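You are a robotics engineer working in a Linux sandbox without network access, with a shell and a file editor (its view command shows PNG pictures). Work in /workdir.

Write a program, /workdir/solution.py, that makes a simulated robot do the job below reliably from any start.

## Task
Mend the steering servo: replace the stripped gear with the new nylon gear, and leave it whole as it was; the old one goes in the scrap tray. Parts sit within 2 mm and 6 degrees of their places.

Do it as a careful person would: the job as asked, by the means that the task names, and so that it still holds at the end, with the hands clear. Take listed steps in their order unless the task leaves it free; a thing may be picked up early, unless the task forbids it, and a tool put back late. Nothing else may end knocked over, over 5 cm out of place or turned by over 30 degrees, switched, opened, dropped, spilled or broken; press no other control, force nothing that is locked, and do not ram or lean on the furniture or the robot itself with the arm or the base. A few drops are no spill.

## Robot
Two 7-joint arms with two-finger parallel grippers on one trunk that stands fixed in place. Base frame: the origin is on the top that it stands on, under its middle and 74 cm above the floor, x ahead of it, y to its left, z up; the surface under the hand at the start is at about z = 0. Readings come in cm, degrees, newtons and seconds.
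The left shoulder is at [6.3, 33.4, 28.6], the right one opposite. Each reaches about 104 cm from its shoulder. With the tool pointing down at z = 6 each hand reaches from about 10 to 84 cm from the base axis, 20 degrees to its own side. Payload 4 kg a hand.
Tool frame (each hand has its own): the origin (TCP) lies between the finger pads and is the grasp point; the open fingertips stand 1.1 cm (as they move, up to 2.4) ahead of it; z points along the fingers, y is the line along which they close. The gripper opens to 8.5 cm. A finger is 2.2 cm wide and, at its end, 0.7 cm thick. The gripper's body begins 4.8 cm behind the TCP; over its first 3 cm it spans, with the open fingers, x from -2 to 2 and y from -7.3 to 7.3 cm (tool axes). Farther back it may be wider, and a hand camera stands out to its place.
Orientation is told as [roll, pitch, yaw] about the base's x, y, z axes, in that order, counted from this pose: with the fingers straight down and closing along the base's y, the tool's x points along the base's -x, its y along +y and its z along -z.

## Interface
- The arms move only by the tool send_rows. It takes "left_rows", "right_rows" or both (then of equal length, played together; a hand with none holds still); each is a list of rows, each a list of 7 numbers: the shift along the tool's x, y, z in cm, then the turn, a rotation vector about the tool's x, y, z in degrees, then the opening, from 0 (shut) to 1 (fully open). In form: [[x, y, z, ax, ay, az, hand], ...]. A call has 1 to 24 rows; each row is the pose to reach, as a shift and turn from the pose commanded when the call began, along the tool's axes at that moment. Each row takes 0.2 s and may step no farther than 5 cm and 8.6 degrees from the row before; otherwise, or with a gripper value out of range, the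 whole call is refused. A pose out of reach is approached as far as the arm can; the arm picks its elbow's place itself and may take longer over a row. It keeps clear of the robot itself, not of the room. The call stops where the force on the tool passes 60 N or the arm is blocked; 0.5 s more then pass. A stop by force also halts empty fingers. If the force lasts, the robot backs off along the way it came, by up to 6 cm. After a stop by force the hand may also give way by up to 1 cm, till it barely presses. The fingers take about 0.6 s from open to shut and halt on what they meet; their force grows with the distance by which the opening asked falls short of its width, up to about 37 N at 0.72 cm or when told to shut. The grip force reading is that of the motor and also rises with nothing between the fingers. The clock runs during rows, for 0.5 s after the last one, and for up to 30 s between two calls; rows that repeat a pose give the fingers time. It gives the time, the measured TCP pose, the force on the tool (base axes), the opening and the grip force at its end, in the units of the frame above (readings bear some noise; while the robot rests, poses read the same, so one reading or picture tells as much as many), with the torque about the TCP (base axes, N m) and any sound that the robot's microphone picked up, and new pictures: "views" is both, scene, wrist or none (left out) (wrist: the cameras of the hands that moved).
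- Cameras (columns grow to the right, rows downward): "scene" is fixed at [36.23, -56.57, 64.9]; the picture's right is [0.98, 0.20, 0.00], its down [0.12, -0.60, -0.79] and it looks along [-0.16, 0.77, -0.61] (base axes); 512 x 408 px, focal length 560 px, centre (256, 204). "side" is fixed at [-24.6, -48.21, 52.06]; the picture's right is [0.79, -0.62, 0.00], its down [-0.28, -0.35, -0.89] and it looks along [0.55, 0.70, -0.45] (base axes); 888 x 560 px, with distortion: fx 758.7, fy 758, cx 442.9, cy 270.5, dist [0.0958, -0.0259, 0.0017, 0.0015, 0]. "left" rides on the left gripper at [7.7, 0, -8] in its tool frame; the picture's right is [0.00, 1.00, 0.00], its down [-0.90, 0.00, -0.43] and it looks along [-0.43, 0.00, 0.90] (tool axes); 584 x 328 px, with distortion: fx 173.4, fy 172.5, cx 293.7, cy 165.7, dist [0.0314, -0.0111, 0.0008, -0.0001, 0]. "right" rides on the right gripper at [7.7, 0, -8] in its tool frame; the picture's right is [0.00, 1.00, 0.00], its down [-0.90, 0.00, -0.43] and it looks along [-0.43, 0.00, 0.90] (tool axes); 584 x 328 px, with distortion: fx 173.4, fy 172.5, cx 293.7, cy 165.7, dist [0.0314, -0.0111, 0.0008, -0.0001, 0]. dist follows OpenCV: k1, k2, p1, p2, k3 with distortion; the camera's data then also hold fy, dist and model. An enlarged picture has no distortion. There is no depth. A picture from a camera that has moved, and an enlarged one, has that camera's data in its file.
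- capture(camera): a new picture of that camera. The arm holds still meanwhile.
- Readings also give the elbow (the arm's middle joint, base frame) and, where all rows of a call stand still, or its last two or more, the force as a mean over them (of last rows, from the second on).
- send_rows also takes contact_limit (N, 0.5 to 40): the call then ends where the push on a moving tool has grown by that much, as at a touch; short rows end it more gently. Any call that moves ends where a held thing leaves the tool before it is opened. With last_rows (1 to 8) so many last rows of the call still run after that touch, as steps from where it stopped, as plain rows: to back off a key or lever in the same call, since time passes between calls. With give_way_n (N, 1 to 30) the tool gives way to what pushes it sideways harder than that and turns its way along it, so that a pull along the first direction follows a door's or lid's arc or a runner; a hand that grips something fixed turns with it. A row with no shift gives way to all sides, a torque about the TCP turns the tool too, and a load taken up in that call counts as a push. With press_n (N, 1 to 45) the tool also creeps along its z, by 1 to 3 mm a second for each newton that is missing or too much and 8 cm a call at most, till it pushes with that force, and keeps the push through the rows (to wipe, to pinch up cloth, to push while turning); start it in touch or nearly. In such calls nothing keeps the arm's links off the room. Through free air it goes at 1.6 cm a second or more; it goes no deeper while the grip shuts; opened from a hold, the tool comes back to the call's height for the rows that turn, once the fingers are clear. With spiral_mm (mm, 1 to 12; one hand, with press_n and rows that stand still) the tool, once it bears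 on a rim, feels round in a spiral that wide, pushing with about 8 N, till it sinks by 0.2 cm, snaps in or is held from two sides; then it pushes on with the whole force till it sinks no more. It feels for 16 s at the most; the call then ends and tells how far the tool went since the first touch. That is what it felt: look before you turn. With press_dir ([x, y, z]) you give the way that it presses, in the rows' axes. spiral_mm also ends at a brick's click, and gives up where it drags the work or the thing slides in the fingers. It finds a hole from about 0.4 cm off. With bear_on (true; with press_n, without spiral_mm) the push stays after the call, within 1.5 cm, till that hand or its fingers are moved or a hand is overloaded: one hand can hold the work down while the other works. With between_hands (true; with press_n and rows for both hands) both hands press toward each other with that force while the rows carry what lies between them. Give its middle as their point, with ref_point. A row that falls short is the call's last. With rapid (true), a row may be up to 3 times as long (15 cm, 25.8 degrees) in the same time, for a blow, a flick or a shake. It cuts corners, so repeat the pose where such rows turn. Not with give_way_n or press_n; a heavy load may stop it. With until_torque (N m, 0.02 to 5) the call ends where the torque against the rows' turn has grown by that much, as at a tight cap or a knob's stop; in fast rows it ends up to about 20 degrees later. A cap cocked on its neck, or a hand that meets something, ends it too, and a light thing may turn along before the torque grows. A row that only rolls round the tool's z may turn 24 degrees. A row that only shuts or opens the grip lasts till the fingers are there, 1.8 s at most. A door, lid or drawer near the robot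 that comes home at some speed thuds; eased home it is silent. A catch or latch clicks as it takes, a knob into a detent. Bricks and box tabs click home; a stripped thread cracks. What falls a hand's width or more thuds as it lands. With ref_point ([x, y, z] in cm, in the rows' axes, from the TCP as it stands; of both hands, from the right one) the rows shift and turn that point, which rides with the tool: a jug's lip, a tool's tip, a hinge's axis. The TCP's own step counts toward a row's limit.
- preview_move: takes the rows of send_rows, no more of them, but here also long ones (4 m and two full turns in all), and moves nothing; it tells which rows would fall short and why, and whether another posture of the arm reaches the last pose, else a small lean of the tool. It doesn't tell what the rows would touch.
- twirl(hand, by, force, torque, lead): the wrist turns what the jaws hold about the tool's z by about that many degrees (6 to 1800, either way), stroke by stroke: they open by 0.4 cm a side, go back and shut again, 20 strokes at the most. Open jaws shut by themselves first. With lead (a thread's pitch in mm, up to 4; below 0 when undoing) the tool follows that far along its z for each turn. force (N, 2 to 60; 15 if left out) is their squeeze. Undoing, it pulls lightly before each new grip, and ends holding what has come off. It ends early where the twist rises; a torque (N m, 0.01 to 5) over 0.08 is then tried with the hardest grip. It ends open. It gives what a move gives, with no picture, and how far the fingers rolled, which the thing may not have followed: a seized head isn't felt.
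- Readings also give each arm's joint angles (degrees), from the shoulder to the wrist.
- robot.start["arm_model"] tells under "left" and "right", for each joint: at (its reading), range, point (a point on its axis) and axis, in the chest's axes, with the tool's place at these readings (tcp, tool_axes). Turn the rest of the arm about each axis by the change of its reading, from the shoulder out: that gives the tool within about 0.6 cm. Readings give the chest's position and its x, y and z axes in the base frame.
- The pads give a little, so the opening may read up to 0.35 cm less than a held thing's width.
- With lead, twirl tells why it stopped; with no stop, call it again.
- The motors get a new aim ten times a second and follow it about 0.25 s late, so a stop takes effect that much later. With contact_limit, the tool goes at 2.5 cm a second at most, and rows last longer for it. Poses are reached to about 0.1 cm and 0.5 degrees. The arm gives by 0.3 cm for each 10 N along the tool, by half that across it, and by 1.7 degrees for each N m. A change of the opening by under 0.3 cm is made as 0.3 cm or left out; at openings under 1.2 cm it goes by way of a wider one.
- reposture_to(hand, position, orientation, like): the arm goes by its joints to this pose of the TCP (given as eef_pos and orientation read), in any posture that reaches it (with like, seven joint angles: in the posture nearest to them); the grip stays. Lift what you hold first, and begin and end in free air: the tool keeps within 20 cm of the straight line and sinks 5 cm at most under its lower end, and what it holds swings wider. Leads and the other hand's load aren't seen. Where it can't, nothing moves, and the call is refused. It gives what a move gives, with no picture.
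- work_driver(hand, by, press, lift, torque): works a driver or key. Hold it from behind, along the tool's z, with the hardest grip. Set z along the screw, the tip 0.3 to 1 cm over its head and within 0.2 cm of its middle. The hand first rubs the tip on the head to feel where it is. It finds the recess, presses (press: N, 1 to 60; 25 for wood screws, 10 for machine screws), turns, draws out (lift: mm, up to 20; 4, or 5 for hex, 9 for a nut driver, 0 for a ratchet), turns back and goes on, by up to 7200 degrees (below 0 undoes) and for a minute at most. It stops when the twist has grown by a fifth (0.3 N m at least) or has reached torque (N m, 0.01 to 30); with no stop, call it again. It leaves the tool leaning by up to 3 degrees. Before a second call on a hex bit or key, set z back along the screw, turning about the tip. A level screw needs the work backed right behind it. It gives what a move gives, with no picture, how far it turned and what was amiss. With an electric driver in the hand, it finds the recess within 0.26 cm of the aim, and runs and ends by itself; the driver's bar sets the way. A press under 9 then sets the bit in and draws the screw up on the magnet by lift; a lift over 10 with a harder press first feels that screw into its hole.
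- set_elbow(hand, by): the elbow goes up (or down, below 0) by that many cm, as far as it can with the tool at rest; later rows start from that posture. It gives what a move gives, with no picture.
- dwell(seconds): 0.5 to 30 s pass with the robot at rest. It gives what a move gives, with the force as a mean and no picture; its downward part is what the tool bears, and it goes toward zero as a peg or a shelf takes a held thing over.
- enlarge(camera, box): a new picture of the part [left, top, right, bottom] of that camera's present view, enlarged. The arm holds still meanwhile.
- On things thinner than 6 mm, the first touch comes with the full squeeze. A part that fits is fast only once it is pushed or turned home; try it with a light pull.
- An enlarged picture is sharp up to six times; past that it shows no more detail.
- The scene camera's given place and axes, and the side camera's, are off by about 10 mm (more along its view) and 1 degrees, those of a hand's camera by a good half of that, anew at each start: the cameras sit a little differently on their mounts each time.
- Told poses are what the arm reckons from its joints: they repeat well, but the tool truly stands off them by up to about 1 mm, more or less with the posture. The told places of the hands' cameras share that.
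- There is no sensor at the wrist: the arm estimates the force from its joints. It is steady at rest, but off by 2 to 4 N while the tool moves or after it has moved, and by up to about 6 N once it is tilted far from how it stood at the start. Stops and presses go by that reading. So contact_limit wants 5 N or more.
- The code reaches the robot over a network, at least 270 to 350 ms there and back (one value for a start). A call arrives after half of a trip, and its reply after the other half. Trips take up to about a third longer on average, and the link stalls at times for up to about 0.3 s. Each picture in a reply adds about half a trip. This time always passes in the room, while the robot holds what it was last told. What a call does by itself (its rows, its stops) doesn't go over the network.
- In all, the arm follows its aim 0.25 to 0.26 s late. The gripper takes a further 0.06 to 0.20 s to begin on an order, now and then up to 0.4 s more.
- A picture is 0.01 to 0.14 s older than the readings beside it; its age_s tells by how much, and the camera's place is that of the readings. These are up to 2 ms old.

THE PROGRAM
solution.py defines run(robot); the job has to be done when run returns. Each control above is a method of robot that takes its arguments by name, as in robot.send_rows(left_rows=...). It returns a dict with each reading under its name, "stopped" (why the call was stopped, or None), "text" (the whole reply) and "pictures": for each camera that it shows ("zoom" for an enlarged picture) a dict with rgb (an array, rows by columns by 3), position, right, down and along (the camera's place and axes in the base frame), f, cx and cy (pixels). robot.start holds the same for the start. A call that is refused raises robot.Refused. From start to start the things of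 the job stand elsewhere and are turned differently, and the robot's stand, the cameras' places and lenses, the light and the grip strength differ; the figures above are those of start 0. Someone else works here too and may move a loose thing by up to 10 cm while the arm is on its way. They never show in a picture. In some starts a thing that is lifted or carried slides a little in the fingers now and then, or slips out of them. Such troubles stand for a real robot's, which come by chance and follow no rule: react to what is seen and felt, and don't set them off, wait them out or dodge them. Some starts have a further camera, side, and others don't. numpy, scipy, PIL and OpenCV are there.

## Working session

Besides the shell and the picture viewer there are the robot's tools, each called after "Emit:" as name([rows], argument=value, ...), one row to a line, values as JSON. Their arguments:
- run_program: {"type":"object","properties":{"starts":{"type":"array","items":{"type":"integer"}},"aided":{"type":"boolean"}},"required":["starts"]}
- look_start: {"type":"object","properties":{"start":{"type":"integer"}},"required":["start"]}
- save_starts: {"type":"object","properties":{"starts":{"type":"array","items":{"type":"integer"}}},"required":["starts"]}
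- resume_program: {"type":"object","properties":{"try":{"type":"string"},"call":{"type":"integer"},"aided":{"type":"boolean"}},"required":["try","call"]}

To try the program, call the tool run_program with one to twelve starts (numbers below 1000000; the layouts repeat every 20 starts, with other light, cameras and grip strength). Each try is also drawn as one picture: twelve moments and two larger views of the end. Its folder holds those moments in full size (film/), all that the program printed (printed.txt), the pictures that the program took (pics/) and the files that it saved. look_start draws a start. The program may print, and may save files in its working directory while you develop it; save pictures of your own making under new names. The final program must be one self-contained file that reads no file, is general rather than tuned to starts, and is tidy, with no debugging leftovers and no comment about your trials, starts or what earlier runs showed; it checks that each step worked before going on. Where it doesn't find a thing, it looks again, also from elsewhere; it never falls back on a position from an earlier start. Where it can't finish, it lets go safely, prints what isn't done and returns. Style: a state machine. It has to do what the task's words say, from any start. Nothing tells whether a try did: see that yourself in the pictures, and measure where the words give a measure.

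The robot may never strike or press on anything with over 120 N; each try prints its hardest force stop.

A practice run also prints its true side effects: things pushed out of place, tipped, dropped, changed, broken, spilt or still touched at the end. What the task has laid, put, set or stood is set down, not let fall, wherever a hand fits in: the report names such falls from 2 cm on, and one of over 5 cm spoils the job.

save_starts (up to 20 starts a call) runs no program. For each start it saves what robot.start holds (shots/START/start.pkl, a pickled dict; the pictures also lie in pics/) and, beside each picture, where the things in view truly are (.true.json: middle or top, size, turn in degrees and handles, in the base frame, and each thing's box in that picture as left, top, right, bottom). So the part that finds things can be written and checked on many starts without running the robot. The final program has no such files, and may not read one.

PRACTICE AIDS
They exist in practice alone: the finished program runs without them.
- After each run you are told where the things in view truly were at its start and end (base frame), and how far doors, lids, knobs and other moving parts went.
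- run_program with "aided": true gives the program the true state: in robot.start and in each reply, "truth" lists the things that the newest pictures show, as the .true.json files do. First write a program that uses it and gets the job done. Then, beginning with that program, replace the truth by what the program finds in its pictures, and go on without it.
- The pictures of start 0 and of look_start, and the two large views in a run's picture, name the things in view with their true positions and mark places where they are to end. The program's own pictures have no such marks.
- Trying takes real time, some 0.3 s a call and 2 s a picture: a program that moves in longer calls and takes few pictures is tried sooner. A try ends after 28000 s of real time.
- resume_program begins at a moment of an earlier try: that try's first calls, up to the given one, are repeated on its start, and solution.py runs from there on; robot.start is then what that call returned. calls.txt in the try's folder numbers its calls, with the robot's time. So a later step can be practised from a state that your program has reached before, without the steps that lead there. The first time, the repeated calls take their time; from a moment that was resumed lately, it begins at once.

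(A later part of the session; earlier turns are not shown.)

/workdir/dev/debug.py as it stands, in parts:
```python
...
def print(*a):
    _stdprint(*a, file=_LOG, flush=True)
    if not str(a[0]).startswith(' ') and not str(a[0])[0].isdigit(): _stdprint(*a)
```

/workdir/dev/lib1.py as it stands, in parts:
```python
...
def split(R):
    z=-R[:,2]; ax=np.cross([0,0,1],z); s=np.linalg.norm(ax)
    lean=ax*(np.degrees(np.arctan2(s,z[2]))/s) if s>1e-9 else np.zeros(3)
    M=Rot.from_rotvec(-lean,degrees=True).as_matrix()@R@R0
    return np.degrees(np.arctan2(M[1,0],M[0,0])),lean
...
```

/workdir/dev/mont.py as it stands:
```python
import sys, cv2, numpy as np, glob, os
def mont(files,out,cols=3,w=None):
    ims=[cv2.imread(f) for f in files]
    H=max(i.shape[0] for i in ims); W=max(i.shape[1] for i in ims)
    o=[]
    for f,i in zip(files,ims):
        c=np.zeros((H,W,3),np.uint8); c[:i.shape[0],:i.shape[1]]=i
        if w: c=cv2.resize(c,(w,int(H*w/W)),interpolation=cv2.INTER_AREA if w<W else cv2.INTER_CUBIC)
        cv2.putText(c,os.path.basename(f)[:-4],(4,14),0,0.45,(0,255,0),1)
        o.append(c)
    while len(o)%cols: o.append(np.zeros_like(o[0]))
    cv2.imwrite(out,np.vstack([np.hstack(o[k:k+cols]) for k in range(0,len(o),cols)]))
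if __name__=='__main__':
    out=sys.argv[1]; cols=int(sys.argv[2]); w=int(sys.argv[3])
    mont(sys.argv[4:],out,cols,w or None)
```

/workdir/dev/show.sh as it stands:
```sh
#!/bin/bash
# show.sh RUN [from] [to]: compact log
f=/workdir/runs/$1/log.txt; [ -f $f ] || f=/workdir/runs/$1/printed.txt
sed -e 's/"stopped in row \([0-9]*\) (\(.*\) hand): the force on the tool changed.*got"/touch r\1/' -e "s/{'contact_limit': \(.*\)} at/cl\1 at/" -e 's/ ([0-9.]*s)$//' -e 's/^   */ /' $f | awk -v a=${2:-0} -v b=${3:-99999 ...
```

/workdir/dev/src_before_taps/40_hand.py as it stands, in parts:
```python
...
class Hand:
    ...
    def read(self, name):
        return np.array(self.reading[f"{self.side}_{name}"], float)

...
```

View /tmp/m.png

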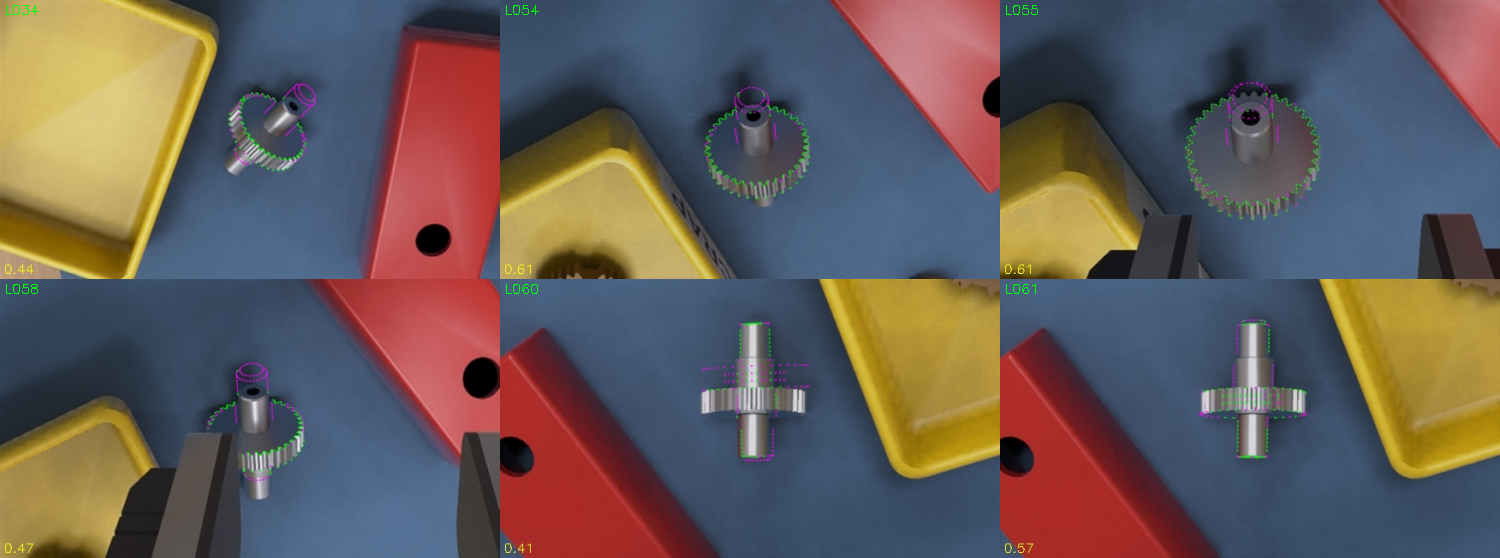

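```bash
cd /workdir && dev/show.sh 031_start155 310 545 | head -120
```

```text
 310.5 PLAN right gear cover -> servo
 grasp [29.89  6.76  3.9 ] yaw -120.3 tilt 0.0 berth [41.11 11.34  5.18] yaw -128.9 tilt 0.0 goal [41.11 11.34  7.98] yaw -128.9 tilt 0.0 lift 0.0
 310.5 APPROACH right gear cover -> servo
 L072 n=1 share 0.87 [29.9   6.76  1.11] yaw -120.4 tilt 0.3
 L073 n=1 share 0.91 [29.88  6.77  1.13] yaw -120.4 tilt 0.7
 317.9 GRASP right gear cover -> servo
 send cl6.0 at [29.86  6.7   3.86] err [ 0.01 -0.04 -0.04] F [-0.6 -1.   2.6] w 4.56 
 330.2 CARRY right gear cover -> servo
 L074 n=1 share 0.54 [41.04 11.14  1.1 ] yaw -128.3 tilt 0.0
 L075 n=1 share 0.81 [39.28  8.77 11.13] yaw -128.9 tilt 0.7
 gear cover in hand: [ 0.05  0.1  -2.89] yaw -0.0 tilt 0.8 [ 0.56 -0.6   0.  ]
 333.3 ALIGN right gear cover -> servo
 L076 n=1 share 0.76 [41.1  11.29  9.36] yaw -128.5 tilt 0.7
 gear cover in hand: [ 0.07  0.06 -2.85] yaw -0.1 tilt 0.2 [-0.17 -0.17  0.  ]
 338.1 INSERT right gear cover -> servo
 send cl6.0 at [41.11 11.39  8.44] err [-0.04  0.    1.02] F [-0.9  0.7  1.8] w 3.48 [touch r17]
 send cl6.0 at [41.2  11.45  8.46] err [0.   0.05 1.03] F [-0.5  0.2  1.6] w 3.48 [touch r8]
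 send cl6.0 at [41.19 11.34  8.47] err [0.01 0.01 1.03] F [-1.8  0.4  1.8] w 3.48 [touch r8]
 send cl6.0 at [41.09 11.51  8.45] err [-0.02  0.04  1.01] F [-1.4  0.1  1.3] w 3.48 [touch r8]
 send cl6.0 at [41.04 11.39  8.45] err [-0.04  0.06  1.05] F [-1.4  0.4  2.4] w 3.48 [touch r7]
 send cl6.0 at [41.08 11.32  8.46] err [-0.02  0.02  1.02] F [-1.6  0.   2.3] w 3.48 [touch r8]
 send cl6.0 at [41.24 11.45  8.46] err [-0.02  0.06  1.02] F [-2.6  0.6  1.2] w 3.48 [touch r8]
 send cl6.0 at [41.15 11.31  8.45] err [-0.    0.03  0.98] F [ 0.7 -0.3  0.3] w 3.48 [touch r8]
 376.4 FEEL right gear cover -> servo
 send {'press_n': 8, 'press_dir': [-0.0025712472081670665, -0.003863845939656877, 0.9999892296331742]} at [41.19 11.35  8.44] err [ 0.04  0.07 -0.01] F [-1.4 -1.4  7.7] w 3.48 
 send {'press_n': 10, 'press_dir': [-0.0025712472081670665, -0.003863845939656877, 0.9999892296331742], 'spiral_mm': 3} at [40.78 11.41  8.4 ] err [-0.37  0.13 -0.05] F [-1.  -1.1  1.7] w 3.48 ['the right tool went since
 send {'press_n': 8, 'press_dir': [0.0052359638314195805, -0.017452167204014265, 0.9998339894915752]} at [41.05 11.54  8.28] err [-0.09  0.15 -0.12] F [-3.  -2.5  7.1] w 3.48 
 send {'press_n': 10, 'press_dir': [0.0052359638314195805, -0.017452167204014265, 0.9998339894915752], 'spiral_mm': 3} at [40.82 11.38  8.42] err [-0.32 -0.01  0.02] F [ 1.3 -0.3  1.6] w 3.48 ['the right tool went since 
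 send {'press_n': 8, 'press_dir': [-0.008726535498373935, -0.020941622460178964, 0.999742614889918]} at [41.07 11.39  8.31] err [-0.07 -0.   -0.11] F [-2.4  0.4  7.8] w 3.48 
 send {'press_n': 2, 'press_dir': [-0.008726535498373935, -0.020941622460178964, 0.999742614889918]} at [41.12 11.32  8.43] err [-0.02 -0.07  0.01] F [-1.   1.2  1.5] w 3.48 
 403.0 VERIFY right gear cover -> servo
VERIFY: the gear cover stopped 0.4 cm short of its seat
 403.0 RECOVER right gear cover -> servo
 406.4 PLAN right gear cover -> servo
 grasp [41.15 11.32 13.97] yaw -131.2 tilt 1.3 berth [41.16 11.29  5.18] yaw -128.3 tilt 0.0 goal [41.14 11.39  8.03] yaw -128.2 tilt 0.3 lift 0.0
 406.4 CARRY right gear cover -> servo
 L077 n=1 share 0.51 [41.03 11.15  1.1 ] yaw -128.4 tilt 0.0
 L078 n=1 share 0.81 [39.26  8.89 11.12] yaw -128.5 tilt 0.6
 gear cover in hand: [ 0.06  0.05 -2.86] yaw -0.2 tilt 0.8 [-0.35 -0.74  0.  ]
 407.9 ALIGN right gear cover -> servo
 L079 n=1 share 0.74 [41.23 11.36  9.36] yaw -128.5 tilt 1.0
 gear cover in hand: [ 0.01  0.1  -2.82] yaw -0.2 tilt 0.7 [ 0.62 -0.31  0.  ]
 412.7 INSERT right gear cover -> servo
 send cl6.0 at [41.12 11.33  8.45] err [ 0.02 -0.03  1.04] F [-0.8  2.1  2.9] w 3.48 [touch r16]
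 send cl6.0 at [41.11 11.37  8.6 ] err [ 0.04 -0.    1.22] F [ 0.5 -0.9  1.4] w 3.48 [touch r6]
 send cl6.0 at [41.08 11.38  8.42] err [0.05 0.04 1.01] F [-1.   0.5  3.8] w 3.48 [touch r9]
 send cl6.0 at [41.08 11.36  8.39] err [0.05 0.05 0.97] F [-0.7  0.8  2.1] w 3.48 [touch r8]
 send cl6.0 at [41.1  11.32  8.62] err [0.03 0.05 1.2 ] F [-0.3 -0.1  2.5] w 3.48 [touch r5]
 send cl6.0 at [41.02 11.35  8.57] err [0.02 0.04 1.16] F [-0.8  1.4  1.4] w 3.48 [touch r8]
 send cl6.0 at [41.19 11.45  8.6 ] err [-0.01  0.04  1.22] F [-0.1  0.1  1.4] w 3.48 [touch r7]
 send cl6.0 at [41.24 11.36  8.63] err [0.03 0.05 1.24] F [-0.8 -0.3  1.9] w 3.48 [touch r7]
 450.2 FEEL right gear cover -> servo
 send {'press_n': 8, 'press_dir': [-0.005865445222899931, 0.010410313912424984, 0.9999286084099107]} at [41.23 11.4   8.61] err [ 0.02  0.09 -0.02] F [-2.   1.1  8.6] w 3.48 
 send {'press_n': 10, 'press_dir': [-0.005865445222899931, 0.010410313912424984, 0.9999286084099107], 'spiral_mm': 3} at [40.86 11.3   8.26] err [-0.35 -0.01 -0.37] F [ 5.7 -3.4  9.7] w 3.48 ['the right tool went since t
 send {'press_n': 8, 'press_dir': [-0.005865445222899931, 0.010410313912424984, 0.9999286084099107]} at [40.88 11.33  8.28] err [-0.57 -0.03 -0.35] F [ 3.1 -2.9  7.7] w 3.48 
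 send {'press_n': 10, 'press_dir': [-0.005865445222899931, 0.010410313912424984, 0.9999286084099107], 'spiral_mm': 3} at [41.01 11.36  8.3 ] err [-0.44 -0.   -0.33] F [-1.1  0.3  0.9] w 3.48 ['the right tool went since t
 send {'press_n': 8, 'press_dir': [-0.02792163872356888, 0.0, 0.9996101150403544]} at [41.04 11.35  8.23] err [-0.06 -0.   -0.07] F [-2.9 -2.8  8.3] w 3.48 
 send {'press_n': 2, 'press_dir': [-0.02792163872356888, 0.0, 0.9996101150403544]} at [41.06 11.37  8.3 ] err [-0.04  0.02  0.  ] F [-1.2 -0.8  2. ] w 3.48 
 485.7 VERIFY right gear cover -> servo
VERIFY: the gear cover stopped 0.3 cm short of its seat
 485.7 RECOVER right gear cover -> servo
 489.1 PLAN right gear cover -> servo
 grasp [41.05 11.37 13.97] yaw -128.1 tilt 1.6 berth [41.16 11.31  5.18] yaw -128.4 tilt 0.0 goal [41.1  11.35  8.  ] yaw -128.2 tilt 0.7 lift 0.0
 489.1 CARRY right gear cover -> servo
 L080 n=1 share 0.55 [41.03 11.18  1.1 ] yaw -128.0 tilt 0.0
 L081 n=1 share 0.78 [39.21  8.87 10.86] yaw -128.4 tilt 1.8
 gear cover in hand: [ 0.09  0.07 -3.11] yaw -0.3 tilt 2.0 [-0.35 -2.    0.  ]
 490.8 ALIGN right gear cover -> servo
 L082 n=1 share 0.76 [41.26 11.35  9.39] yaw -128.1 tilt 1.2
 gear cover in hand: [ 0.05  0.11 -3.07] yaw -0.3 tilt 1.6 [ 0.48 -1.52  0.  ]
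 495.6 INSERT right gear cover -> servo
 send cl6.0 at [41.09 11.4   8.66] err [0.03 0.05 1.  ] F [-0.6  0.9  1.7] w 3.48 [touch r16]
 send cl6.0 at [41.03 11.36  8.33] err [-0.02  0.04  0.65] F [-1.1  0.4  2.6] w 3.48 [touch r10]
 509.1 VERIFY right gear cover -> servo
 L083 n=1 share 0.69 [41.13 11.36  5.33] yaw -128.2 tilt 0.7
 gear cover in hand: [ 0.02  0.1  -3.  ] yaw -0.4 tilt 1.0 [ 0.1  -0.96  0.  ]
 509.1 SNAP right gear cover -> servo
 send {'press_n': 26, 'press_dir': [-0.02696764577738376, 0.007728387290953696, 0.9996064316075127]} at [41.01 11.4   8.2 ] err [-0.04  0.08 -0.13] F [-7.8 -6.2 26.8] w 3.48 ['heard: snap']
 send {'press_n': 2, 'press_dir': [-0.02696764577738376, 0.007728387290953696, 0.9996064316075127]} at [41.01 11.4   8.21] err [-0.04  0.08 -0.12] F [-1.9  2.9  1.4] w 3.48 
 514.6 RELEASE right gear cover -> servo
 L084 n=1 share 0.73 [40.96 11.24  1.1 ] yaw -128.3 tilt 0.0
 L085 n=1 share 0.83 [41.06 11.38  5.15] yaw -128.3 tilt 1.0
 gear cover in servo: [-0.19 -0.01  4.08] yaw -0.0 tilt 0.0 
 519.2 PLAN right servo horn -> servo
 grasp [49.14 20.2   3.8 ] yaw -129.7 tilt 0.0 berth [39.9   9.91  7.89] yaw -128.3 tilt 0.0 goal [39.9   9.91 10.59] yaw -128.3 tilt 0.0 lift 0.0
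 519.2 APPROACH right servo horn -> servo
 L086 n=1 share 0.89 [49.1  20.2   0.95] yaw -129.8 tilt 0.8
 L087 n=1 share 0.92 [49.14 20.22  1.1 ] yaw -129.5 tilt 0.9
 528.6 GRASP right servo horn -> servo
 send cl6.0 at [49.17 20.18  3.77] err [ 0.04 -0.04 -0.02] F [-0.9  0.6  1.8] w 3.68 
 538.9 CARRY right servo horn -> servo
 L088 n=1 share 0.65 [40.98 11.23  1.1 ] yaw -128.7 tilt 0.0
 L089 n=1 share 0.87 [39.93  9.73 11.37] yaw -128.4 tilt 1.6
 servo horn in hand: [ 0.03  0.11 -2.65] yaw -0.0 tilt 1.1 [ 1.08  0.38 -0.  ]
 540.9 ALIGN right servo horn -> servo
 L090 n=1 share 0.87 [39.9   9.9   9.49] yaw -128.5 tilt 0.1
 servo horn in hand: [ 0.06  0.11 -2.58] yaw 0.0 tilt 1.3 [ 1.22  0.46 -0.  ]
```

```bash
cd /workdir && ls runs/031_start155 | grep -v "^L0" ; grep -n " 1.1 \] yaw -12[789]" runs/031_start155/log.txt | cut -c1-120; grep -n mount runs/031_start155/log.txt; cat dev/regress.py; cat dev/rp.py
```

```text
calls.txt
film
film.png
log.txt
pics
printed.txt
solution.py
8:      mount [ 0.   -0.35  0.74] [-0.06 -0.13 -0.06] [40.45 11.42  1.1 ] yaw -128.9 tilt 0.0 misfit 0.001
11:      mount [0.08 0.14 0.99] [-0.1  -0.09 -0.05] [41.02 11.34  1.1 ] yaw -128.9 tilt 0.0 misfit 0.004
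15:      mount [0.07 0.13 0.97] [-0.13 -0.13 -0.02] [41.   11.32  1.1 ] yaw -129.1 tilt 0.0 misfit 0.009
20:      mount [0.03 0.07 1.01] [-0.32  0.05  0.09] [41.03 11.33  1.1 ] yaw -129.2 tilt 0.0 misfit 0.034
21:      L012 n=3 share 0.82 [41.03 11.36  1.1 ] yaw -129.0 tilt 0.4 (0.3s)
22:      L013 n=3 share 0.76 [41.06 11.31  1.1 ] yaw -128.7 tilt 0.3 (0.3s)
26:      mount [0.05 0.13 0.94] [-0.17 -0.04  0.06] [41.02 11.33  1.1 ] yaw -129.1 tilt 0.0 misfit 0.030
40:      L021 n=1 share 0.73 [41.01 11.32  1.1 ] yaw -129.0 tilt 0.0 (0.2s)
59:      L026 n=1 share 0.73 [40.99 11.33  1.1 ] yaw -129.1 tilt 0.0 (0.2s)
79:      L031 n=1 share 0.56 [40.98 11.19  1.1 ] yaw -129.1 tilt 0.0 (0.2s)
102:      L038 n=1 share 0.56 [40.98 11.16  1.1 ] yaw -129.2 tilt 0.0 (0.2s)
108:      L040 n=1 share 0.58 [40.98 11.16  1.1 ] yaw -129.2 tilt 0.0 (0.2s)
144:      L054 n=1 share 0.55 [40.97 11.14  1.1 ] yaw -129.1 tilt 0.0 (0.2s)
150:      L056 n=1 share 0.58 [40.97 11.16  1.1 ] yaw -129.1 tilt 0.0 (0.2s)
162:      L060 n=1 share 0.55 [40.97 11.14  1.1 ] yaw -129.4 tilt 0.0 (0.2s)
175:      L064 n=1 share 0.64 [40.98 11.16  1.1 ] yaw -129.0 tilt 0.0 (0.2s)
181:      L066 n=1 share 0.68 [40.98 11.19  1.1 ] yaw -128.7 tilt 0.0 (0.2s)
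193:      L070 n=1 share 0.63 [40.99 11.18  1.1 ] yaw -128.9 tilt 0.0 (0.2s)
204:      L074 n=1 share 0.54 [41.04 11.14  1.1 ] yaw -128.3 tilt 0.0 (0.2s)
232:      L077 n=1 share 0.51 [41.03 11.15  1.1 ] yaw -128.4 tilt 0.0 (0.2s)
260:      L080 n=1 share 0.55 [41.03 11.18  1.1 ] yaw -128.0 tilt 0.0 (0.2s)
276:      L084 n=1 share 0.73 [40.96 11.24  1.1 ] yaw -128.3 tilt 0.0 (0.2s)
283:      L087 n=1 share 0.92 [49.14 20.22  1.1 ] yaw -129.5 tilt 0.9 (0.1s)
287:      L088 n=1 share 0.65 [40.98 11.23  1.1 ] yaw -128.7 tilt 0.0 (0.2s)
299:      L092 n=1 share 0.67 [40.98 11.25  1.1 ] yaw -128.8 tilt 0.0 (0.2s)
307:      L097 n=1 share 0.72 [41.02 11.23  1.1 ] yaw -128.7 tilt 0.0 (0.2s)
8:      mount [ 0.   -0.35  0.74] [-0.06 -0.13 -0.06] [40.45 11.42  1.1 ] yaw -128.9 tilt 0.0 misfit 0.001
11:      mount [0.08 0.14 0.99] [-0.1  -0.09 -0.05] [41.02 11.34  1.1 ] yaw -128.9 tilt 0.0 misfit 0.004
15:      mount [0.07 0.13 0.97] [-0.13 -0.13 -0.02] [41.   11.32  1.1 ] yaw -129.1 tilt 0.0 misfit 0.009
20:      mount [0.03 0.07 1.01] [-0.32  0.05  0.09] [41.03 11.33  1.1 ] yaw -129.2 tilt 0.0 misfit 0.034
26:      mount [0.05 0.13 0.94] [-0.17 -0.04  0.06] [41.02 11.33  1.1 ] yaw -129.1 tilt 0.0 misfit 0.030
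import os; os.environ['OMP_NUM_THREADS']='1'; os.environ['OPENBLAS_NUM_THREADS']='1'
exec(open('/workdir/dev/rp.py').read().split("if __name__")[0])
cv2.setNumThreads(1)
from multiprocessing import Pool
def one(fn):
    d=load(fn)
    if d['name'] in ('scrap tray','peg'): return None
    f=locate(d['model'],d['view'],d['guesses'],d['radius'],d['slack'],d['cover']); r=d['result']
    m=d['thing'].model.middle
    dd=9 if f.pose is None or r is None else norm(f.pose.out(m)-r.out(m)); da=99 if dd==9 else np.degrees(np.arccos(min(1,f.pose.axis@r.axis)))
    return dict(fn=fn,name=d['name'],held=d['held']==d['name'],n=len(d['guesses']),was=d['share'],now=f.share,dd=dd,da=da,p=_p(f.pose),q=_p(r))
files=[f for p in sys.argv[1:] for f in sorted(glob.glob('/workdir/runs/%s*/L*.pkl'%p))]
R=[r for r in Pool(os.cpu_count()).map(one,files,8) if r]
json.dump(R,open('/tmp/regress.json','w'))
for key in sorted({(r['name'],r['held']) for r in R}):
    S=[r for r in R if (r['name'],r['held'])==key and r['was']>0.42]
    if S: print(key,len(S),'was %.2f now %.2f min %.2f'%(np.mean([r['was'] for r in S]),np.mean([r['now'] for r in S]),min(r['now'] for r in S)),'dd50 %.3f dd95 %.3f'%tuple(np.percentile([r['dd'] for r in S],[50,95])))
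for r in R:
    if (r['was']>0.42)!=(r['now']>0.42) or r['was']>0.42 and (r['dd']>0.25 or r['da']>3): print(r['fn'][14:-4],r['name'],'H'*r['held'],r['n'],'%.2f -> %.2f'%(r['was'],r['now']),'dd %.2f da %.1f'%(r['dd'],r['da']),r['p'])
import glob,pickle,json,sys,time
exec(''.join(open(f).read() for f in sorted(glob.glob('/workdir/src/*.py'))))
np.set_printoptions(precision=2,suppress=True,linewidth=200)
def P(t): return Pose(*t) if t is not None else None
def _p(pose): return 'None' if pose is None else '%s yaw %.1f tilt %.1f' % (pose.pos, pose.yaw, pose.tilt)
def BL(c):
    out=[]
    for f,bs in c:
        L=[]
        for r,h,ce in bs:
            b=Block(1.0,0,1); b.round,b.half,b.centre=r,h,ce; L.append(b)
        out.append((P(f),L))
    return out
B=Bench()
def load(fn):
    d=pickle.load(open(fn,'rb'))
    told=P(d['told'])
    v=View(dict(rgb=cv2.imdecode(d['rgb'],1),position=told.pos,right=told.rot[:,0],down=told.rot[:,1],along=told.rot[:,2],f=d['f'],cx=d['centre'][0]+.5,cy=d['centre'][1]+.5),cover=BL(d['vcover']))
    v.pose=P(d['pose'])
    for p in B.parts:
        p.host,p.place=(B.servo,p.home) if p.name in d['seated'] else (None,None)
    th=next(t for t in B.things if t.name==d['name'])
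    d.update(view=v,thing=th,model=B.appearance(th),guesses=[P(g) for g in d['guesses']],cover=BL(d['cover']),result=P(d['result']))
    return d
def draw(model, pose, view, cover, text, k=1):
    im = cv2.resize(view.rgb,None,fx=k,fy=k,interpolation=cv2.INTER_CUBIC)
    if pose is not None:
        p, d, idx = model.detail.seen(pose, view, cover); m = Match(model.detail, pose, view, 0.04, 0.015, cover)
        ok = set(m.index[np.abs(m.errors(pose)) < 1.2]) if len(m.index) else set()
        if len(p):
            px, n = view.normals(pose.out(p), d @ pose.rot.T); px=(px+.5)*k-.5
            for q, nn, i in zip(px, n, idx):
                t = vec(nn[1], -nn[0]) * 1.2*k
                cv2.line(im, tuple(((q - t) * 16).astype(int)), tuple(((q + t) * 16).astype(int)), (0, 255, 0) if i in ok else (255, 0, 255), 1, cv2.LINE_AA, 4)
    cv2.putText(im, text, (4, im.shape[0]-7), 0, 0.5, (255, 255, 0), 1)
    return im
if __name__=='__main__':
    for fn in sys.argv[1:]:
        d=load(fn); t=time.time(); f=locate(d['model'],d['view'],d['guesses'],d['radius'],d['slack'],d['cover'])
        dd = 9 if f.pose is None or d['result'] is None else norm(f.pose.pos-d['result'].pos)
        if len(sys.argv)<12 or dd>0.05 or abs(f.share-d['share'])>0.06: print(fn[-22:],d['name'],'n',len(d['guesses']),'was %.2f'%d['share'],_p(d['result']),'| now %.2f'%f.share,_p(f.pose),'%.1fs'%(time.time()-t))
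```

```bash
cd /workdir && python dev/mont.py /tmp/m.png 2 750 runs/031_start155/L074.jpg runs/031_start155/L076.jpg runs/031_start155/L080.jpg runs/031_start155/L083.jpg runs/031_start155/L084.jpg runs/031_start155/L085.jpg
```

```text
(no output)
```

View /tmp/m.png

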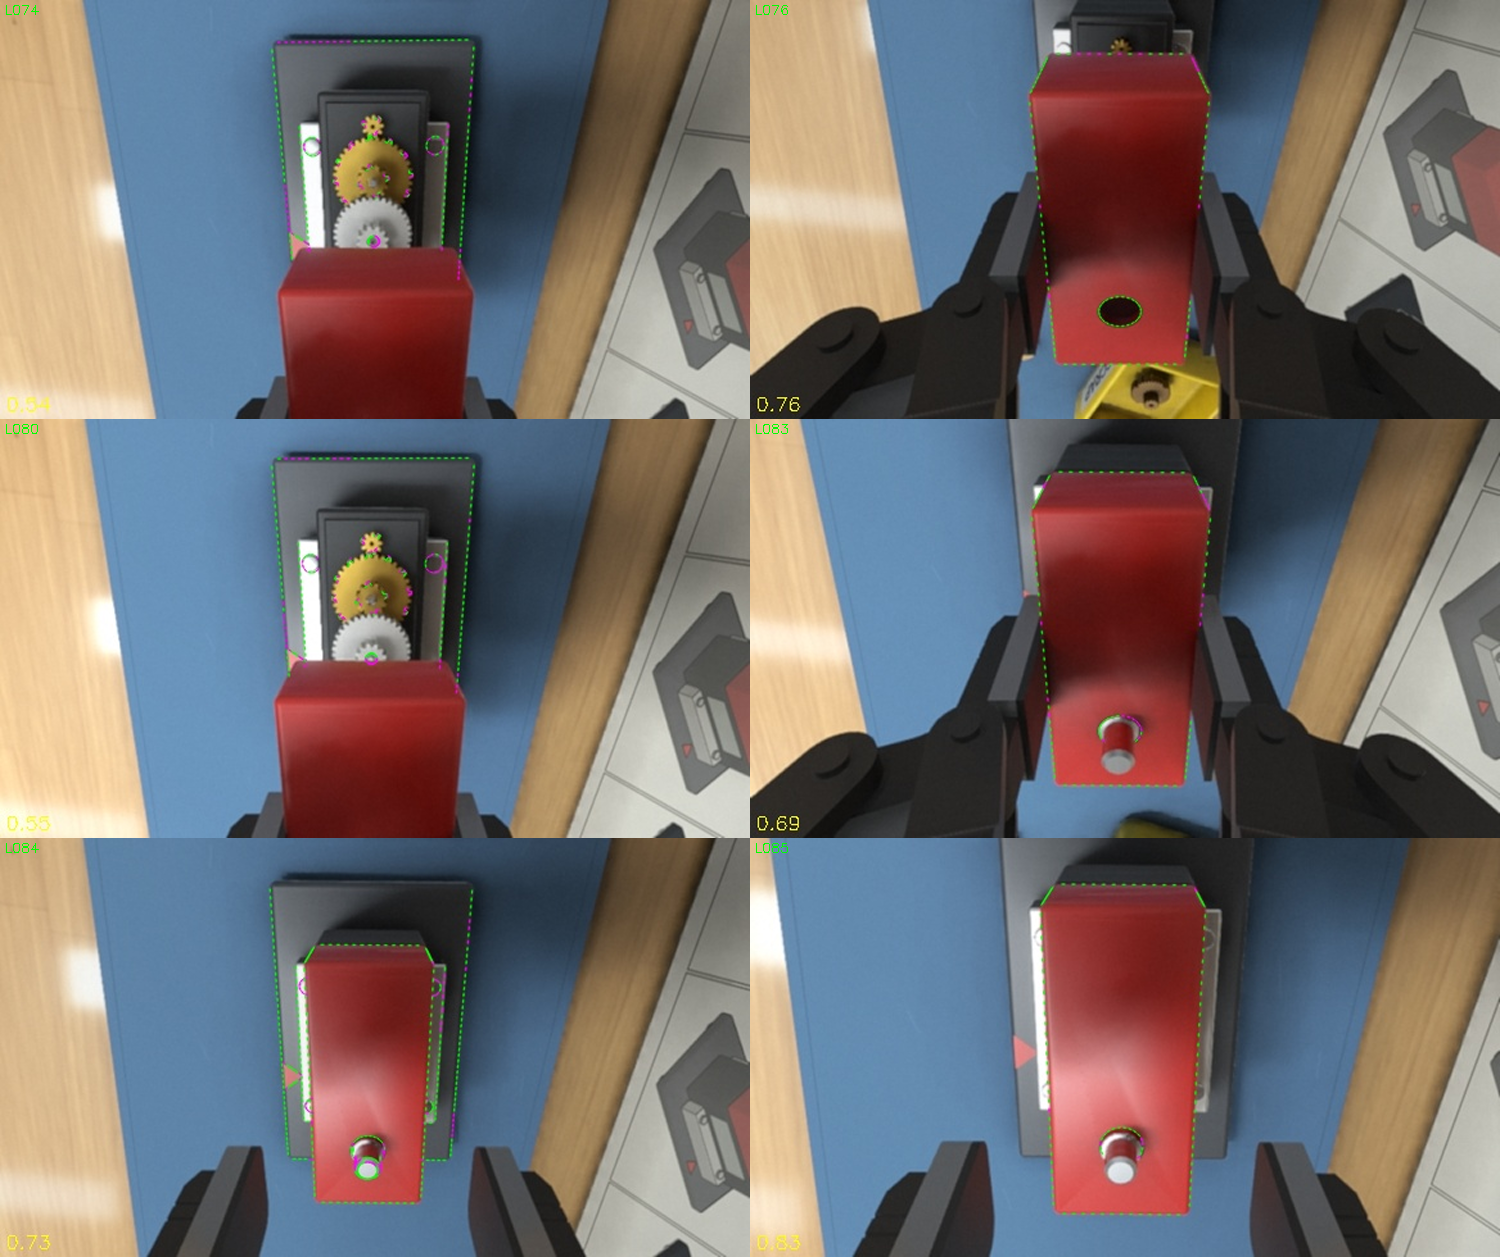

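```bash
cd /workdir && cat > dev/taps.py <<'EOF'
import glob,re,sys,collections
import numpy as np
S=collections.defaultdict(list); D=[]
for pre in sys.argv[1:]:
  for f in sorted(glob.glob('/workdir/runs/%s*/log.txt'%pre)):
    cur=None; yaws=[]; L=open(f).read().split('\n'); state=''
    for l in L:
        m=re.match(r'\s*([\d.]+) ([A-Z]+) (\w+) (.*)',l)
        if m:
            state=m.group(2); what=m.group(4); first=True
            if state=='INSERT': cur=[0,f.split('/')[-2]]; S[what].append(cur)
            else: cur=None
            continue
        if cur is not None and 'contact_limit' in l: cur[0]+=1
        m=re.match(r'\s+L\d+ n=1 share ([\d.]+) \[(.*?)\] yaw ([-\d.]+) tilt',l)
        if m and first and state in('CARRY','APPROACH','RELEASE'):
            first=False
            p=np.array(m.group(2).split(),float)
            if abs(p[2]-1.1)<0.011 and ('servo' in what.split('->')[1] and state!='APPROACH'):
                yaws.append((state,what.split(' ->')[0],p[:2],float(m.group(3)),float(m.group(1))))
    for a,b in zip(yaws,yaws[1:]):
        if b[0]=='CARRY' and b[1]=='gear cover' and a[0]=='RELEASE':
            y=np.radians(b[3]); d=b[2]-a[2]
            print(f.split('/')[-2],'dyaw %.1f'%(b[3]-a[3]),'along %.2f across %.2f'%(d@[np.cos(y),np.sin(y)],d@[-np.sin(y),np.cos(y)]),'share',a[4],b[4],'taps',[c[0] for c in S['gear cover -> servo'] if c[1]==f.split('/')[-2]])
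for k,v in S.items(): print(k,[c[0] for c in v])
EOF
python dev/taps.py 031
```

```text
031_start144 dyaw -0.1 along -0.05 across -0.05 share 0.64 0.6 taps [7]
031_start145 dyaw 0.2 along 0.03 across 0.03 share 0.71 0.71 taps [7]
031_start146 dyaw 0.0 along -0.02 across 0.05 share 0.64 0.57 taps [8]
031_start147 dyaw 0.0 along -0.03 across 0.01 share 0.69 0.64 taps [7]
031_start148 dyaw 0.2 along -0.03 across 0.01 share 0.64 0.57 taps [1]
031_start149 dyaw 0.0 along 0.01 across -0.02 share 0.66 0.68 taps [1]
031_start150 dyaw -0.2 along 0.01 across 0.01 share 0.71 0.61 taps [1]
031_start151 dyaw 0.3 along -0.03 across 0.04 share 0.68 0.66 taps [2]
031_start152 dyaw 0.0 along -0.04 across 0.01 share 0.67 0.62 taps [5]
031_start153 dyaw 0.0 along -0.03 across 0.00 share 0.69 0.59 taps [2]
031_start154 dyaw 0.2 along -0.01 across 0.03 share 0.7 0.67 taps [1]
031_start155 dyaw 0.6 along 0.00 across 0.06 share 0.63 0.54 taps [8, 8, 2]
output gear -> peg [1, 1, 1, 1, 1, 1, 1, 1, 2, 1, 1]
nylon gear -> servo [1, 1, 1, 1, 1, 1, 1, 1, 1, 1, 1, 1]
output gear -> servo [1, 1, 1, 8, 1, 1, 1, 1, 1, 1, 1, 1]
gear cover -> servo [7, 7, 8, 7, 1, 1, 1, 2, 5, 2, 1, 8, 8, 2]
servo horn -> servo [1, 1, 2, 1, 1, 1, 1, 1, 1, 1, 1, 1]
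```

```bash
cd /workdir && cat dev/insstat2.py; for s in 144 145 146 147 152; do echo == $s; dev/show.sh 031_start$s | awk '/CARRY right gear cover -> servo|CARRY left gear cover -> servo/{p=1} /PLAN .* servo horn -> servo/{p=0} p' | sed -e "s/'press_dir': \[[^]]*\]//" | cut -c1-150; done
```

```text
import sys,glob,re,collections,numpy as np
np.set_printoptions(precision=2,suppress=True)
V=lambda s:np.array(s.split(),float)
for part in ('gear cover','output gear','nylon gear','servo horn'):
  print(part); A=[]
  for pre in sys.argv[1:]:
    for d in sorted(glob.glob('/workdir/runs/'+pre+'*')):
      try: T=open(d+'/log.txt').read()
      except: continue
      for m in re.finditer(r'^ *([\d.]+) INSERT (\w+) %s -> servo\n((?:      .*\n)*)'%part,T,re.M):
        b=m.group(3); pre_=T[:m.start()]
        g=re.findall(r'berth \[(.*?)\] yaw (\S+) .*goal \[(.*?)\] yaw (\S+) tilt (\S+)',pre_)[-1]
        hy=np.radians(float(g[3])); R=np.array([[np.cos(hy),np.sin(hy)],[-np.sin(hy),np.cos(hy)]])
        P=[V(x) for x in re.findall(r' at \[(.*?)\]',b)]; e=V(re.search(r'err \[(.*?)\]',b).group(1))
        ih=re.findall(r'in hand: \[(.*?)\] yaw (\S+) tilt (\S+)',pre_)[-2:]
        if part=='gear cover' or 'spiral' in b:
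          print('  ',d.split('/')[-1],m.group(1),'handyaw-berthyaw %4.0f'%((float(g[3])-float(g[1])+90)%360-90),'gap %.2f'%(e[2]-0.6),'err',R@e[:2],'moved(hand axes)',R@(P[-1]-P[0])[:2],'inhand',V(ih[0][0]),V(ih[1][0]),ih[1][1:], 'spiral' if 'spiral' in b else '')
== 144
 327.2 CARRY right gear cover -> servo
 L067 n=1 share 0.60 [21.15  8.92  1.1 ] yaw -151.3 tilt 0.0
 L068 n=1 share 0.88 [18.59  7.41 11.21] yaw -151.2 tilt 1.0
 gear cover in hand: [ 0.08  0.06 -2.82] yaw 0.0 tilt 0.9 [-0.44 -0.82  0.  ]
 329.2 ALIGN right gear cover -> servo
 L069 n=1 share 0.81 [21.41  9.01  9.43] yaw -151.1 tilt 0.4
 gear cover in hand: [ 0.04  0.09 -2.77] yaw 0.2 tilt 0.6 [-0.17 -0.58  0.  ]
 333.8 INSERT right gear cover -> servo
 send cl6.0 at [21.24  9.16  8.41] err [-0.05  0.04  1.1 ] F [-0.3  0.1  1.3] w 3.48 [touch r15]
 send cl6.0 at [21.27  9.12  8.42] err [-0.03  0.04  1.1 ] F [-1.   1.   1.7] w 3.48 [touch r8]
 send cl6.0 at [21.29  9.11  8.42] err [-0.03  0.04  1.08] F [-0.6  0.6  2.1] w 3.48 [touch r7]
 send cl6.0 at [21.3   9.06  8.37] err [-0.04  0.04  1.03] F [0.  0.1 1.8] w 3.48 [touch r8]
 send cl6.0 at [21.32  9.16  8.42] err [-0.06  0.03  1.07] F [-1.1  0.8  0.4] w 3.48 [touch r8]
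 send cl6.0 at [21.37  9.09  8.43] err [-0.02  0.01  1.11] F [-0.1  1.   0.7] w 3.48 [touch r8]
 send cl6.0 at [21.24  9.06  8.09] err [0.05 0.01 0.75] F [0.2 0.5 0.9] w 3.48 [touch r11]
 368.5 VERIFY right gear cover -> servo
 L070 n=1 share 0.72 [21.27  8.96  5.27] yaw -151.1 tilt 0.6
 gear cover in hand: [ 0.05  0.11 -2.82] yaw 0.2 tilt 1.1 [ 0.07 -1.11  0.  ]
 368.5 SNAP right gear cover -> servo
 send {'press_n': 26, } at [21.21  9.06  7.96] err [ 0.02  0.01 -0.13] F [-0.8 -5.9 24.9] w 3.48 ['heard: snap']
 send {'press_n': 2, } at [21.21  9.06  7.96] err [ 0.02  0.01 -0.13] F [2.1 1.6 1.9] w 3.48 
 373.9 RELEASE right gear cover -> servo
 L071 n=1 share 0.77 [21.14  8.89  1.1 ] yaw -151.3 tilt 0.0
 L072 n=1 share 0.86 [21.26  9.    5.15] yaw -151.2 tilt 2.1
 gear cover in servo: [-0.23 -0.01  4.08] yaw 0.2 tilt 0.0 
== 145
 322.9 CARRY right gear cover -> servo
 L068 n=1 share 0.71 [32.24  7.73  1.1 ] yaw -141.9 tilt 0.0
 L069 n=1 share 0.77 [29.98  6.05 10.98] yaw -141.7 tilt 0.3
 gear cover in hand: [ 0.03  0.03 -3.01] yaw 0.2 tilt 0.5 [-0.26 -0.48  0.  ]
 325.3 ALIGN right gear cover -> servo
 L070 n=1 share 0.79 [32.42  7.88  9.42] yaw -142.2 tilt 0.3
 gear cover in hand: [-0.    0.06 -2.94] yaw 0.1 tilt 0.0 [ 0.01 -0.02  0.  ]
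 330.0 INSERT right gear cover -> servo
 send cl6.0 at [32.37  7.9   8.63] err [ 0.01 -0.    1.15] F [ 0.5 -0.3  2. ] w 3.49 [touch r14]
 send cl6.0 at [32.32  7.93  8.61] err [0.04 0.02 1.08] F [ 0.6 -0.1  1.6] w 3.49 [touch r7]
 send cl6.0 at [32.41  7.82  8.6 ] err [0.01 0.01 1.08] F [ 0.4 -0.9  1.7] w 3.49 [touch r8]
 send cl6.0 at [32.45  8.    8.6 ] err [0.02 0.05 1.1 ] F [ 0.5 -1.   1.5] w 3.49 [touch r8]
 send cl6.0 at [32.31  7.88  8.62] err [-0.    0.03  1.08] F [0.6 0.2 1.6] w 3.49 [touch r7]
 send cl6.0 at [32.45  7.9   8.63] err [-0.   -0.01  1.1 ] F [ 1.3 -0.6  0.2] w 3.49 [touch r8]
 send cl6.0 at [32.4   7.95  8.3 ] err [ 0.04 -0.05  0.77] F [ 1.4 -0.1  1.7] w 3.49 [touch r11]
 364.0 VERIFY right gear cover -> servo
 L071 n=1 share 0.80 [32.39  7.88  5.26] yaw -141.7 tilt 1.1
 gear cover in hand: [ 0.05  0.04 -3.04] yaw 0.3 tilt 1.1 [ 0.05 -1.12  0.  ]
 364.0 SNAP right gear cover -> servo
 send {'press_n': 26, } at [32.41  7.97  8.15] err [ 0.05 -0.03 -0.15] F [-2.4 -6.8 25.4] w 3.49 ['heard: snap']
 send {'press_n': 2, } at [32.41  7.97  8.16] err [ 0.05 -0.03 -0.14] F [3.4 0.  2. ] w 3.49 
 369.6 RELEASE right gear cover -> servo
 L072 n=1 share 0.79 [32.28  7.79  1.1 ] yaw -141.8 tilt 0.0
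 L073 n=1 share 0.84 [32.4   7.91  5.19] yaw -141.8 tilt 1.3
 gear cover in servo: [-0.19 -0.    4.08] yaw -0.1 tilt 0.0 
== 146
 317.9 CARRY right gear cover -> servo
 L067 n=1 share 0.57 [35.48 12.66  1.1 ] yaw 175.5 tilt 0.0
 L068 n=1 share 0.88 [32.5  12.98 11.21] yaw 175.2 tilt 0.2
 gear cover in hand: [ 0.1  -0.   -2.82] yaw -0.3 tilt 0.4 [-0.33 -0.3   0.  ]
 321.2 ALIGN right gear cover -> servo
 L069 n=1 share 0.81 [35.67 12.66  9.37] yaw 175.7 tilt 0.2
 gear cover in hand: [ 0.09 -0.04 -2.75] yaw -0.3 tilt 0.6 [-0.44 -0.33  0.  ]
 326.0 INSERT right gear cover -> servo
 send cl6.0 at [35.74 12.71  8.39] err [-0.01  0.09  1.08] F [-1.   2.5  0.6] w 3.52 [touch r17]
 send cl6.0 at [35.74 12.67  8.36] err [-0.01  0.07  0.99] F [-1.4  1.6  0.5] w 3.52 [touch r8]
 send cl6.0 at [35.82 12.61  8.41] err [0.04 0.04 1.08] F [-2.2  1.8  0.8] w 3.52 [touch r8]
 send cl6.0 at [35.79 12.66  8.39] err [0.05 0.08 1.04] F [-2.6  0.8 -0.2] w 3.52 [touch r9]
 send cl6.0 at [35.79 12.63  8.4 ] err [0.04 0.06 1.06] F [-1.6  0.2  0.9] w 3.48 [touch r8]
 send cl6.0 at [35.77 12.62  8.39] err [0.06 0.05 1.05] F [-0.8  0.2 -0.8] w 3.48 [touch r9]
 send cl6.0 at [35.8 12.6  8.4] err [0.08 0.04 1.05] F [-0.9 -0.2  1. ] w 3.48 [touch r7]
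 send cl6.0 at [35.72 12.64  8.4 ] err [0.02 0.07 1.07] F [-1.2  0.3 -0.8] w 3.48 [touch r9]
 365.1 FEEL right gear cover -> servo
 send {'press_n': 8, } at [35.75 12.7   8.28] err [ 0.05  0.13 -0.12] F [-2.2  2.3  6.6] w 3.48 
 send {'press_n': 10, , 'spiral_mm': 3} at [35.61 12.67  8.05] err [-0.09  0.1  -0.35] F [-2.3 -0.6  2.2] w 3.48 ['the right tool went since th
 send {'press_n': 8, } at [35.6  12.67  7.99] err [-0.15  0.05 -0.06] F [-5.  -2.1  8.1] w 3.48 
 send {'press_n': 2, } at [35.61 12.67  8.07] err [-0.14  0.05  0.02] F [-4.2  0.   2.1] w 3.48 
 388.3 VERIFY right gear cover -> servo
 L070 n=1 share 0.75 [35.59 12.62  5.28] yaw 175.2 tilt 1.5
 gear cover in hand: [ 0.05  0.   -2.79] yaw -0.4 tilt 1.1 [ 0.49 -0.95  0.  ]
 388.3 SNAP right gear cover -> servo
 send {'press_n': 26, } at [35.63 12.59  7.95] err [ 0.02 -0.08 -0.12] F [-8.2 -6.2 24.8] w 3.48 ['heard: snap']
 send {'press_n': 2, } at [35.64 12.59  7.95] err [ 0.03 -0.08 -0.12] F [-3.7  1.1  0.9] w 3.48 
 393.7 RELEASE right gear cover -> servo
 L071 n=1 share 0.71 [35.42 12.63  1.1 ] yaw 175.3 tilt 0.0
 L072 n=1 share 0.85 [35.6  12.68  5.16] yaw 175.2 tilt 1.9
 gear cover in servo: [-0.2  -0.02  4.08] yaw 0.0 tilt 0.0 
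== 147
 605.2 CARRY right gear cover -> servo
 L087 n=1 share 0.64 [32.31 17.68  1.1 ] yaw -93.2 tilt 0.0
 L088 n=1 share 0.84 [32.11 14.78 11.2 ] yaw -92.9 tilt 0.5
 gear cover in hand: [ 0.12  0.04 -2.81] yaw 0.1 tilt 0.4 [-0.25 -0.37  0.  ]
 607.3 ALIGN right gear cover -> servo
 L089 n=1 share 0.84 [32.27 17.91  9.42] yaw -92.9 tilt 0.0
 gear cover in hand: [ 0.07 -0.01 -2.78] yaw 0.1 tilt 0.5 [-0.1  -0.45  0.  ]
 612.4 INSERT right gear cover -> servo
 send cl6.0 at [32.33 17.94  8.38] err [-0.02  0.02  1.03] F [-1.5  0.8  2.2] w 3.48 [touch r17]
 send cl6.0 at [32.32 17.9   8.38] err [-0.03  0.02  1.03] F [-1.2  0.6  3. ] w 3.48 [touch r7]
 send cl6.0 at [32.44 17.92  8.37] err [0.02 0.   1.01] F [-2.  -0.5  4.5] w 3.48 [touch r8]
 send cl6.0 at [32.36 18.03  8.38] err [0.04 0.03 1.04] F [-0.1  0.3  3.4] w 3.48 [touch r8]
 send cl6.0 at [32.29 17.98  8.39] err [0.04 0.02 1.04] F [0.4 1.9 1.2] w 3.48 [touch r8]
 send cl6.0 at [32.33 17.82  8.37] err [-0.02 -0.02  1.01] F [-0.1  0.9  2. ] w 3.48 [touch r7]
 send cl6.0 at [32.28 17.86  8.06] err [ 0.05 -0.02  0.69] F [-1.1 -0.3  4.2] w 3.48 [touch r10]
 647.9 VERIFY right gear cover -> servo
 L090 n=1 share 0.77 [32.27 17.83  5.25] yaw -93.0 tilt 0.3
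 gear cover in hand: [ 0.06 -0.02 -2.81] yaw 0.1 tilt 0.8 [-0.12 -0.82  0.  ]
 647.9 SNAP right gear cover -> servo
 send {'press_n': 26, } at [32.29 17.89  7.89] err [ 0.06  0.01 -0.17] F [-5.1 -7.9 27.3] w 3.48 ['heard: snap']
 send {'press_n': 2, } at [32.28 17.88  7.91] err [ 0.05 -0.   -0.15] F [0.3 1.6 1.3] w 3.48 
 653.6 RELEASE right gear cover -> servo
 L091 n=1 share 0.79 [32.29 17.71  1.1 ] yaw -93.1 tilt 0.0
 L092 n=1 share 0.82 [32.28 17.88  5.13] yaw -93.2 tilt 1.3
 gear cover in servo: [-0.19  0.    4.08] yaw 0.0 tilt 0.0 
== 152
 322.1 CARRY right gear cover -> servo
 L069 n=1 share 0.62 [34.37 13.8   1.1 ] yaw -135.7 tilt 0.0
 L070 n=1 share 0.85 [32.29 11.74 11.12] yaw -135.6 tilt 0.3
 gear cover in hand: [ 0.03  0.08 -2.91] yaw 0.1 tilt 0.5 [-0.07 -0.5   0.  ]
 324.3 ALIGN right gear cover -> servo
 L071 n=1 share 0.79 [34.57 13.87  9.43] yaw -135.7 tilt 0.5
 gear cover in hand: [ 0.06  0.08 -2.86] yaw -0.0 tilt 0.3 [ 0.16 -0.29  0.  ]
 329.0 INSERT right gear cover -> servo
 send cl6.0 at [34.52 14.04  8.47] err [0.03 0.01 1.04] F [-0.1 -1.3  0.2] w 3.52 [touch r17]
 send cl6.0 at [34.48 14.01  8.47] err [0.02 0.03 1.01] F [ 0.1 -1.7 -0.6] w 3.52 [touch r8]
 send cl6.0 at [34.48 14.07  8.49] err [ 0.02 -0.02  1.03] F [ 2.  -0.5 -0.8] w 3.52 [touch r9]
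 send cl6.0 at [34.57 13.98  8.48] err [0.01 0.03 1.01] F [ 1.9 -1.3 -0.3] w 3.52 [touch r8]
 send cl6.0 at [34.46 14.02  8.13] err [-0.    0.06  0.71] F [ 1.7 -1.3  0.1] w 3.52 [touch r12]
 355.9 VERIFY right gear cover -> servo
 L072 n=1 share 0.76 [34.45 13.93  5.23] yaw -135.9 tilt 0.8
 gear cover in hand: [ 0.08  0.07 -2.9 ] yaw -0.2 tilt 1.1 [ 0.32 -1.08  0.  ]
 355.9 SNAP right gear cover -> servo
 send {'press_n': 26, } at [34.44 14.04  8.04] err [-0.02  0.08 -0.09] F [-3.4 -8.2 27. ] w 3.48 ['heard: snap']
 send {'press_n': 2, } at [34.44 14.04  8.05] err [-0.02  0.08 -0.08] F [2.4 1.6 1. ] w 3.48 
 361.4 RELEASE right gear cover -> servo
 L073 n=1 share 0.74 [34.29 13.84  1.1 ] yaw -136.1 tilt 0.0
 L074 n=1 share 0.80 [34.4  13.97  5.13] yaw -135.8 tilt 1.3
 gear cover in servo: [-0.19 -0.01  4.08] yaw 0.4 tilt 0.0 
```

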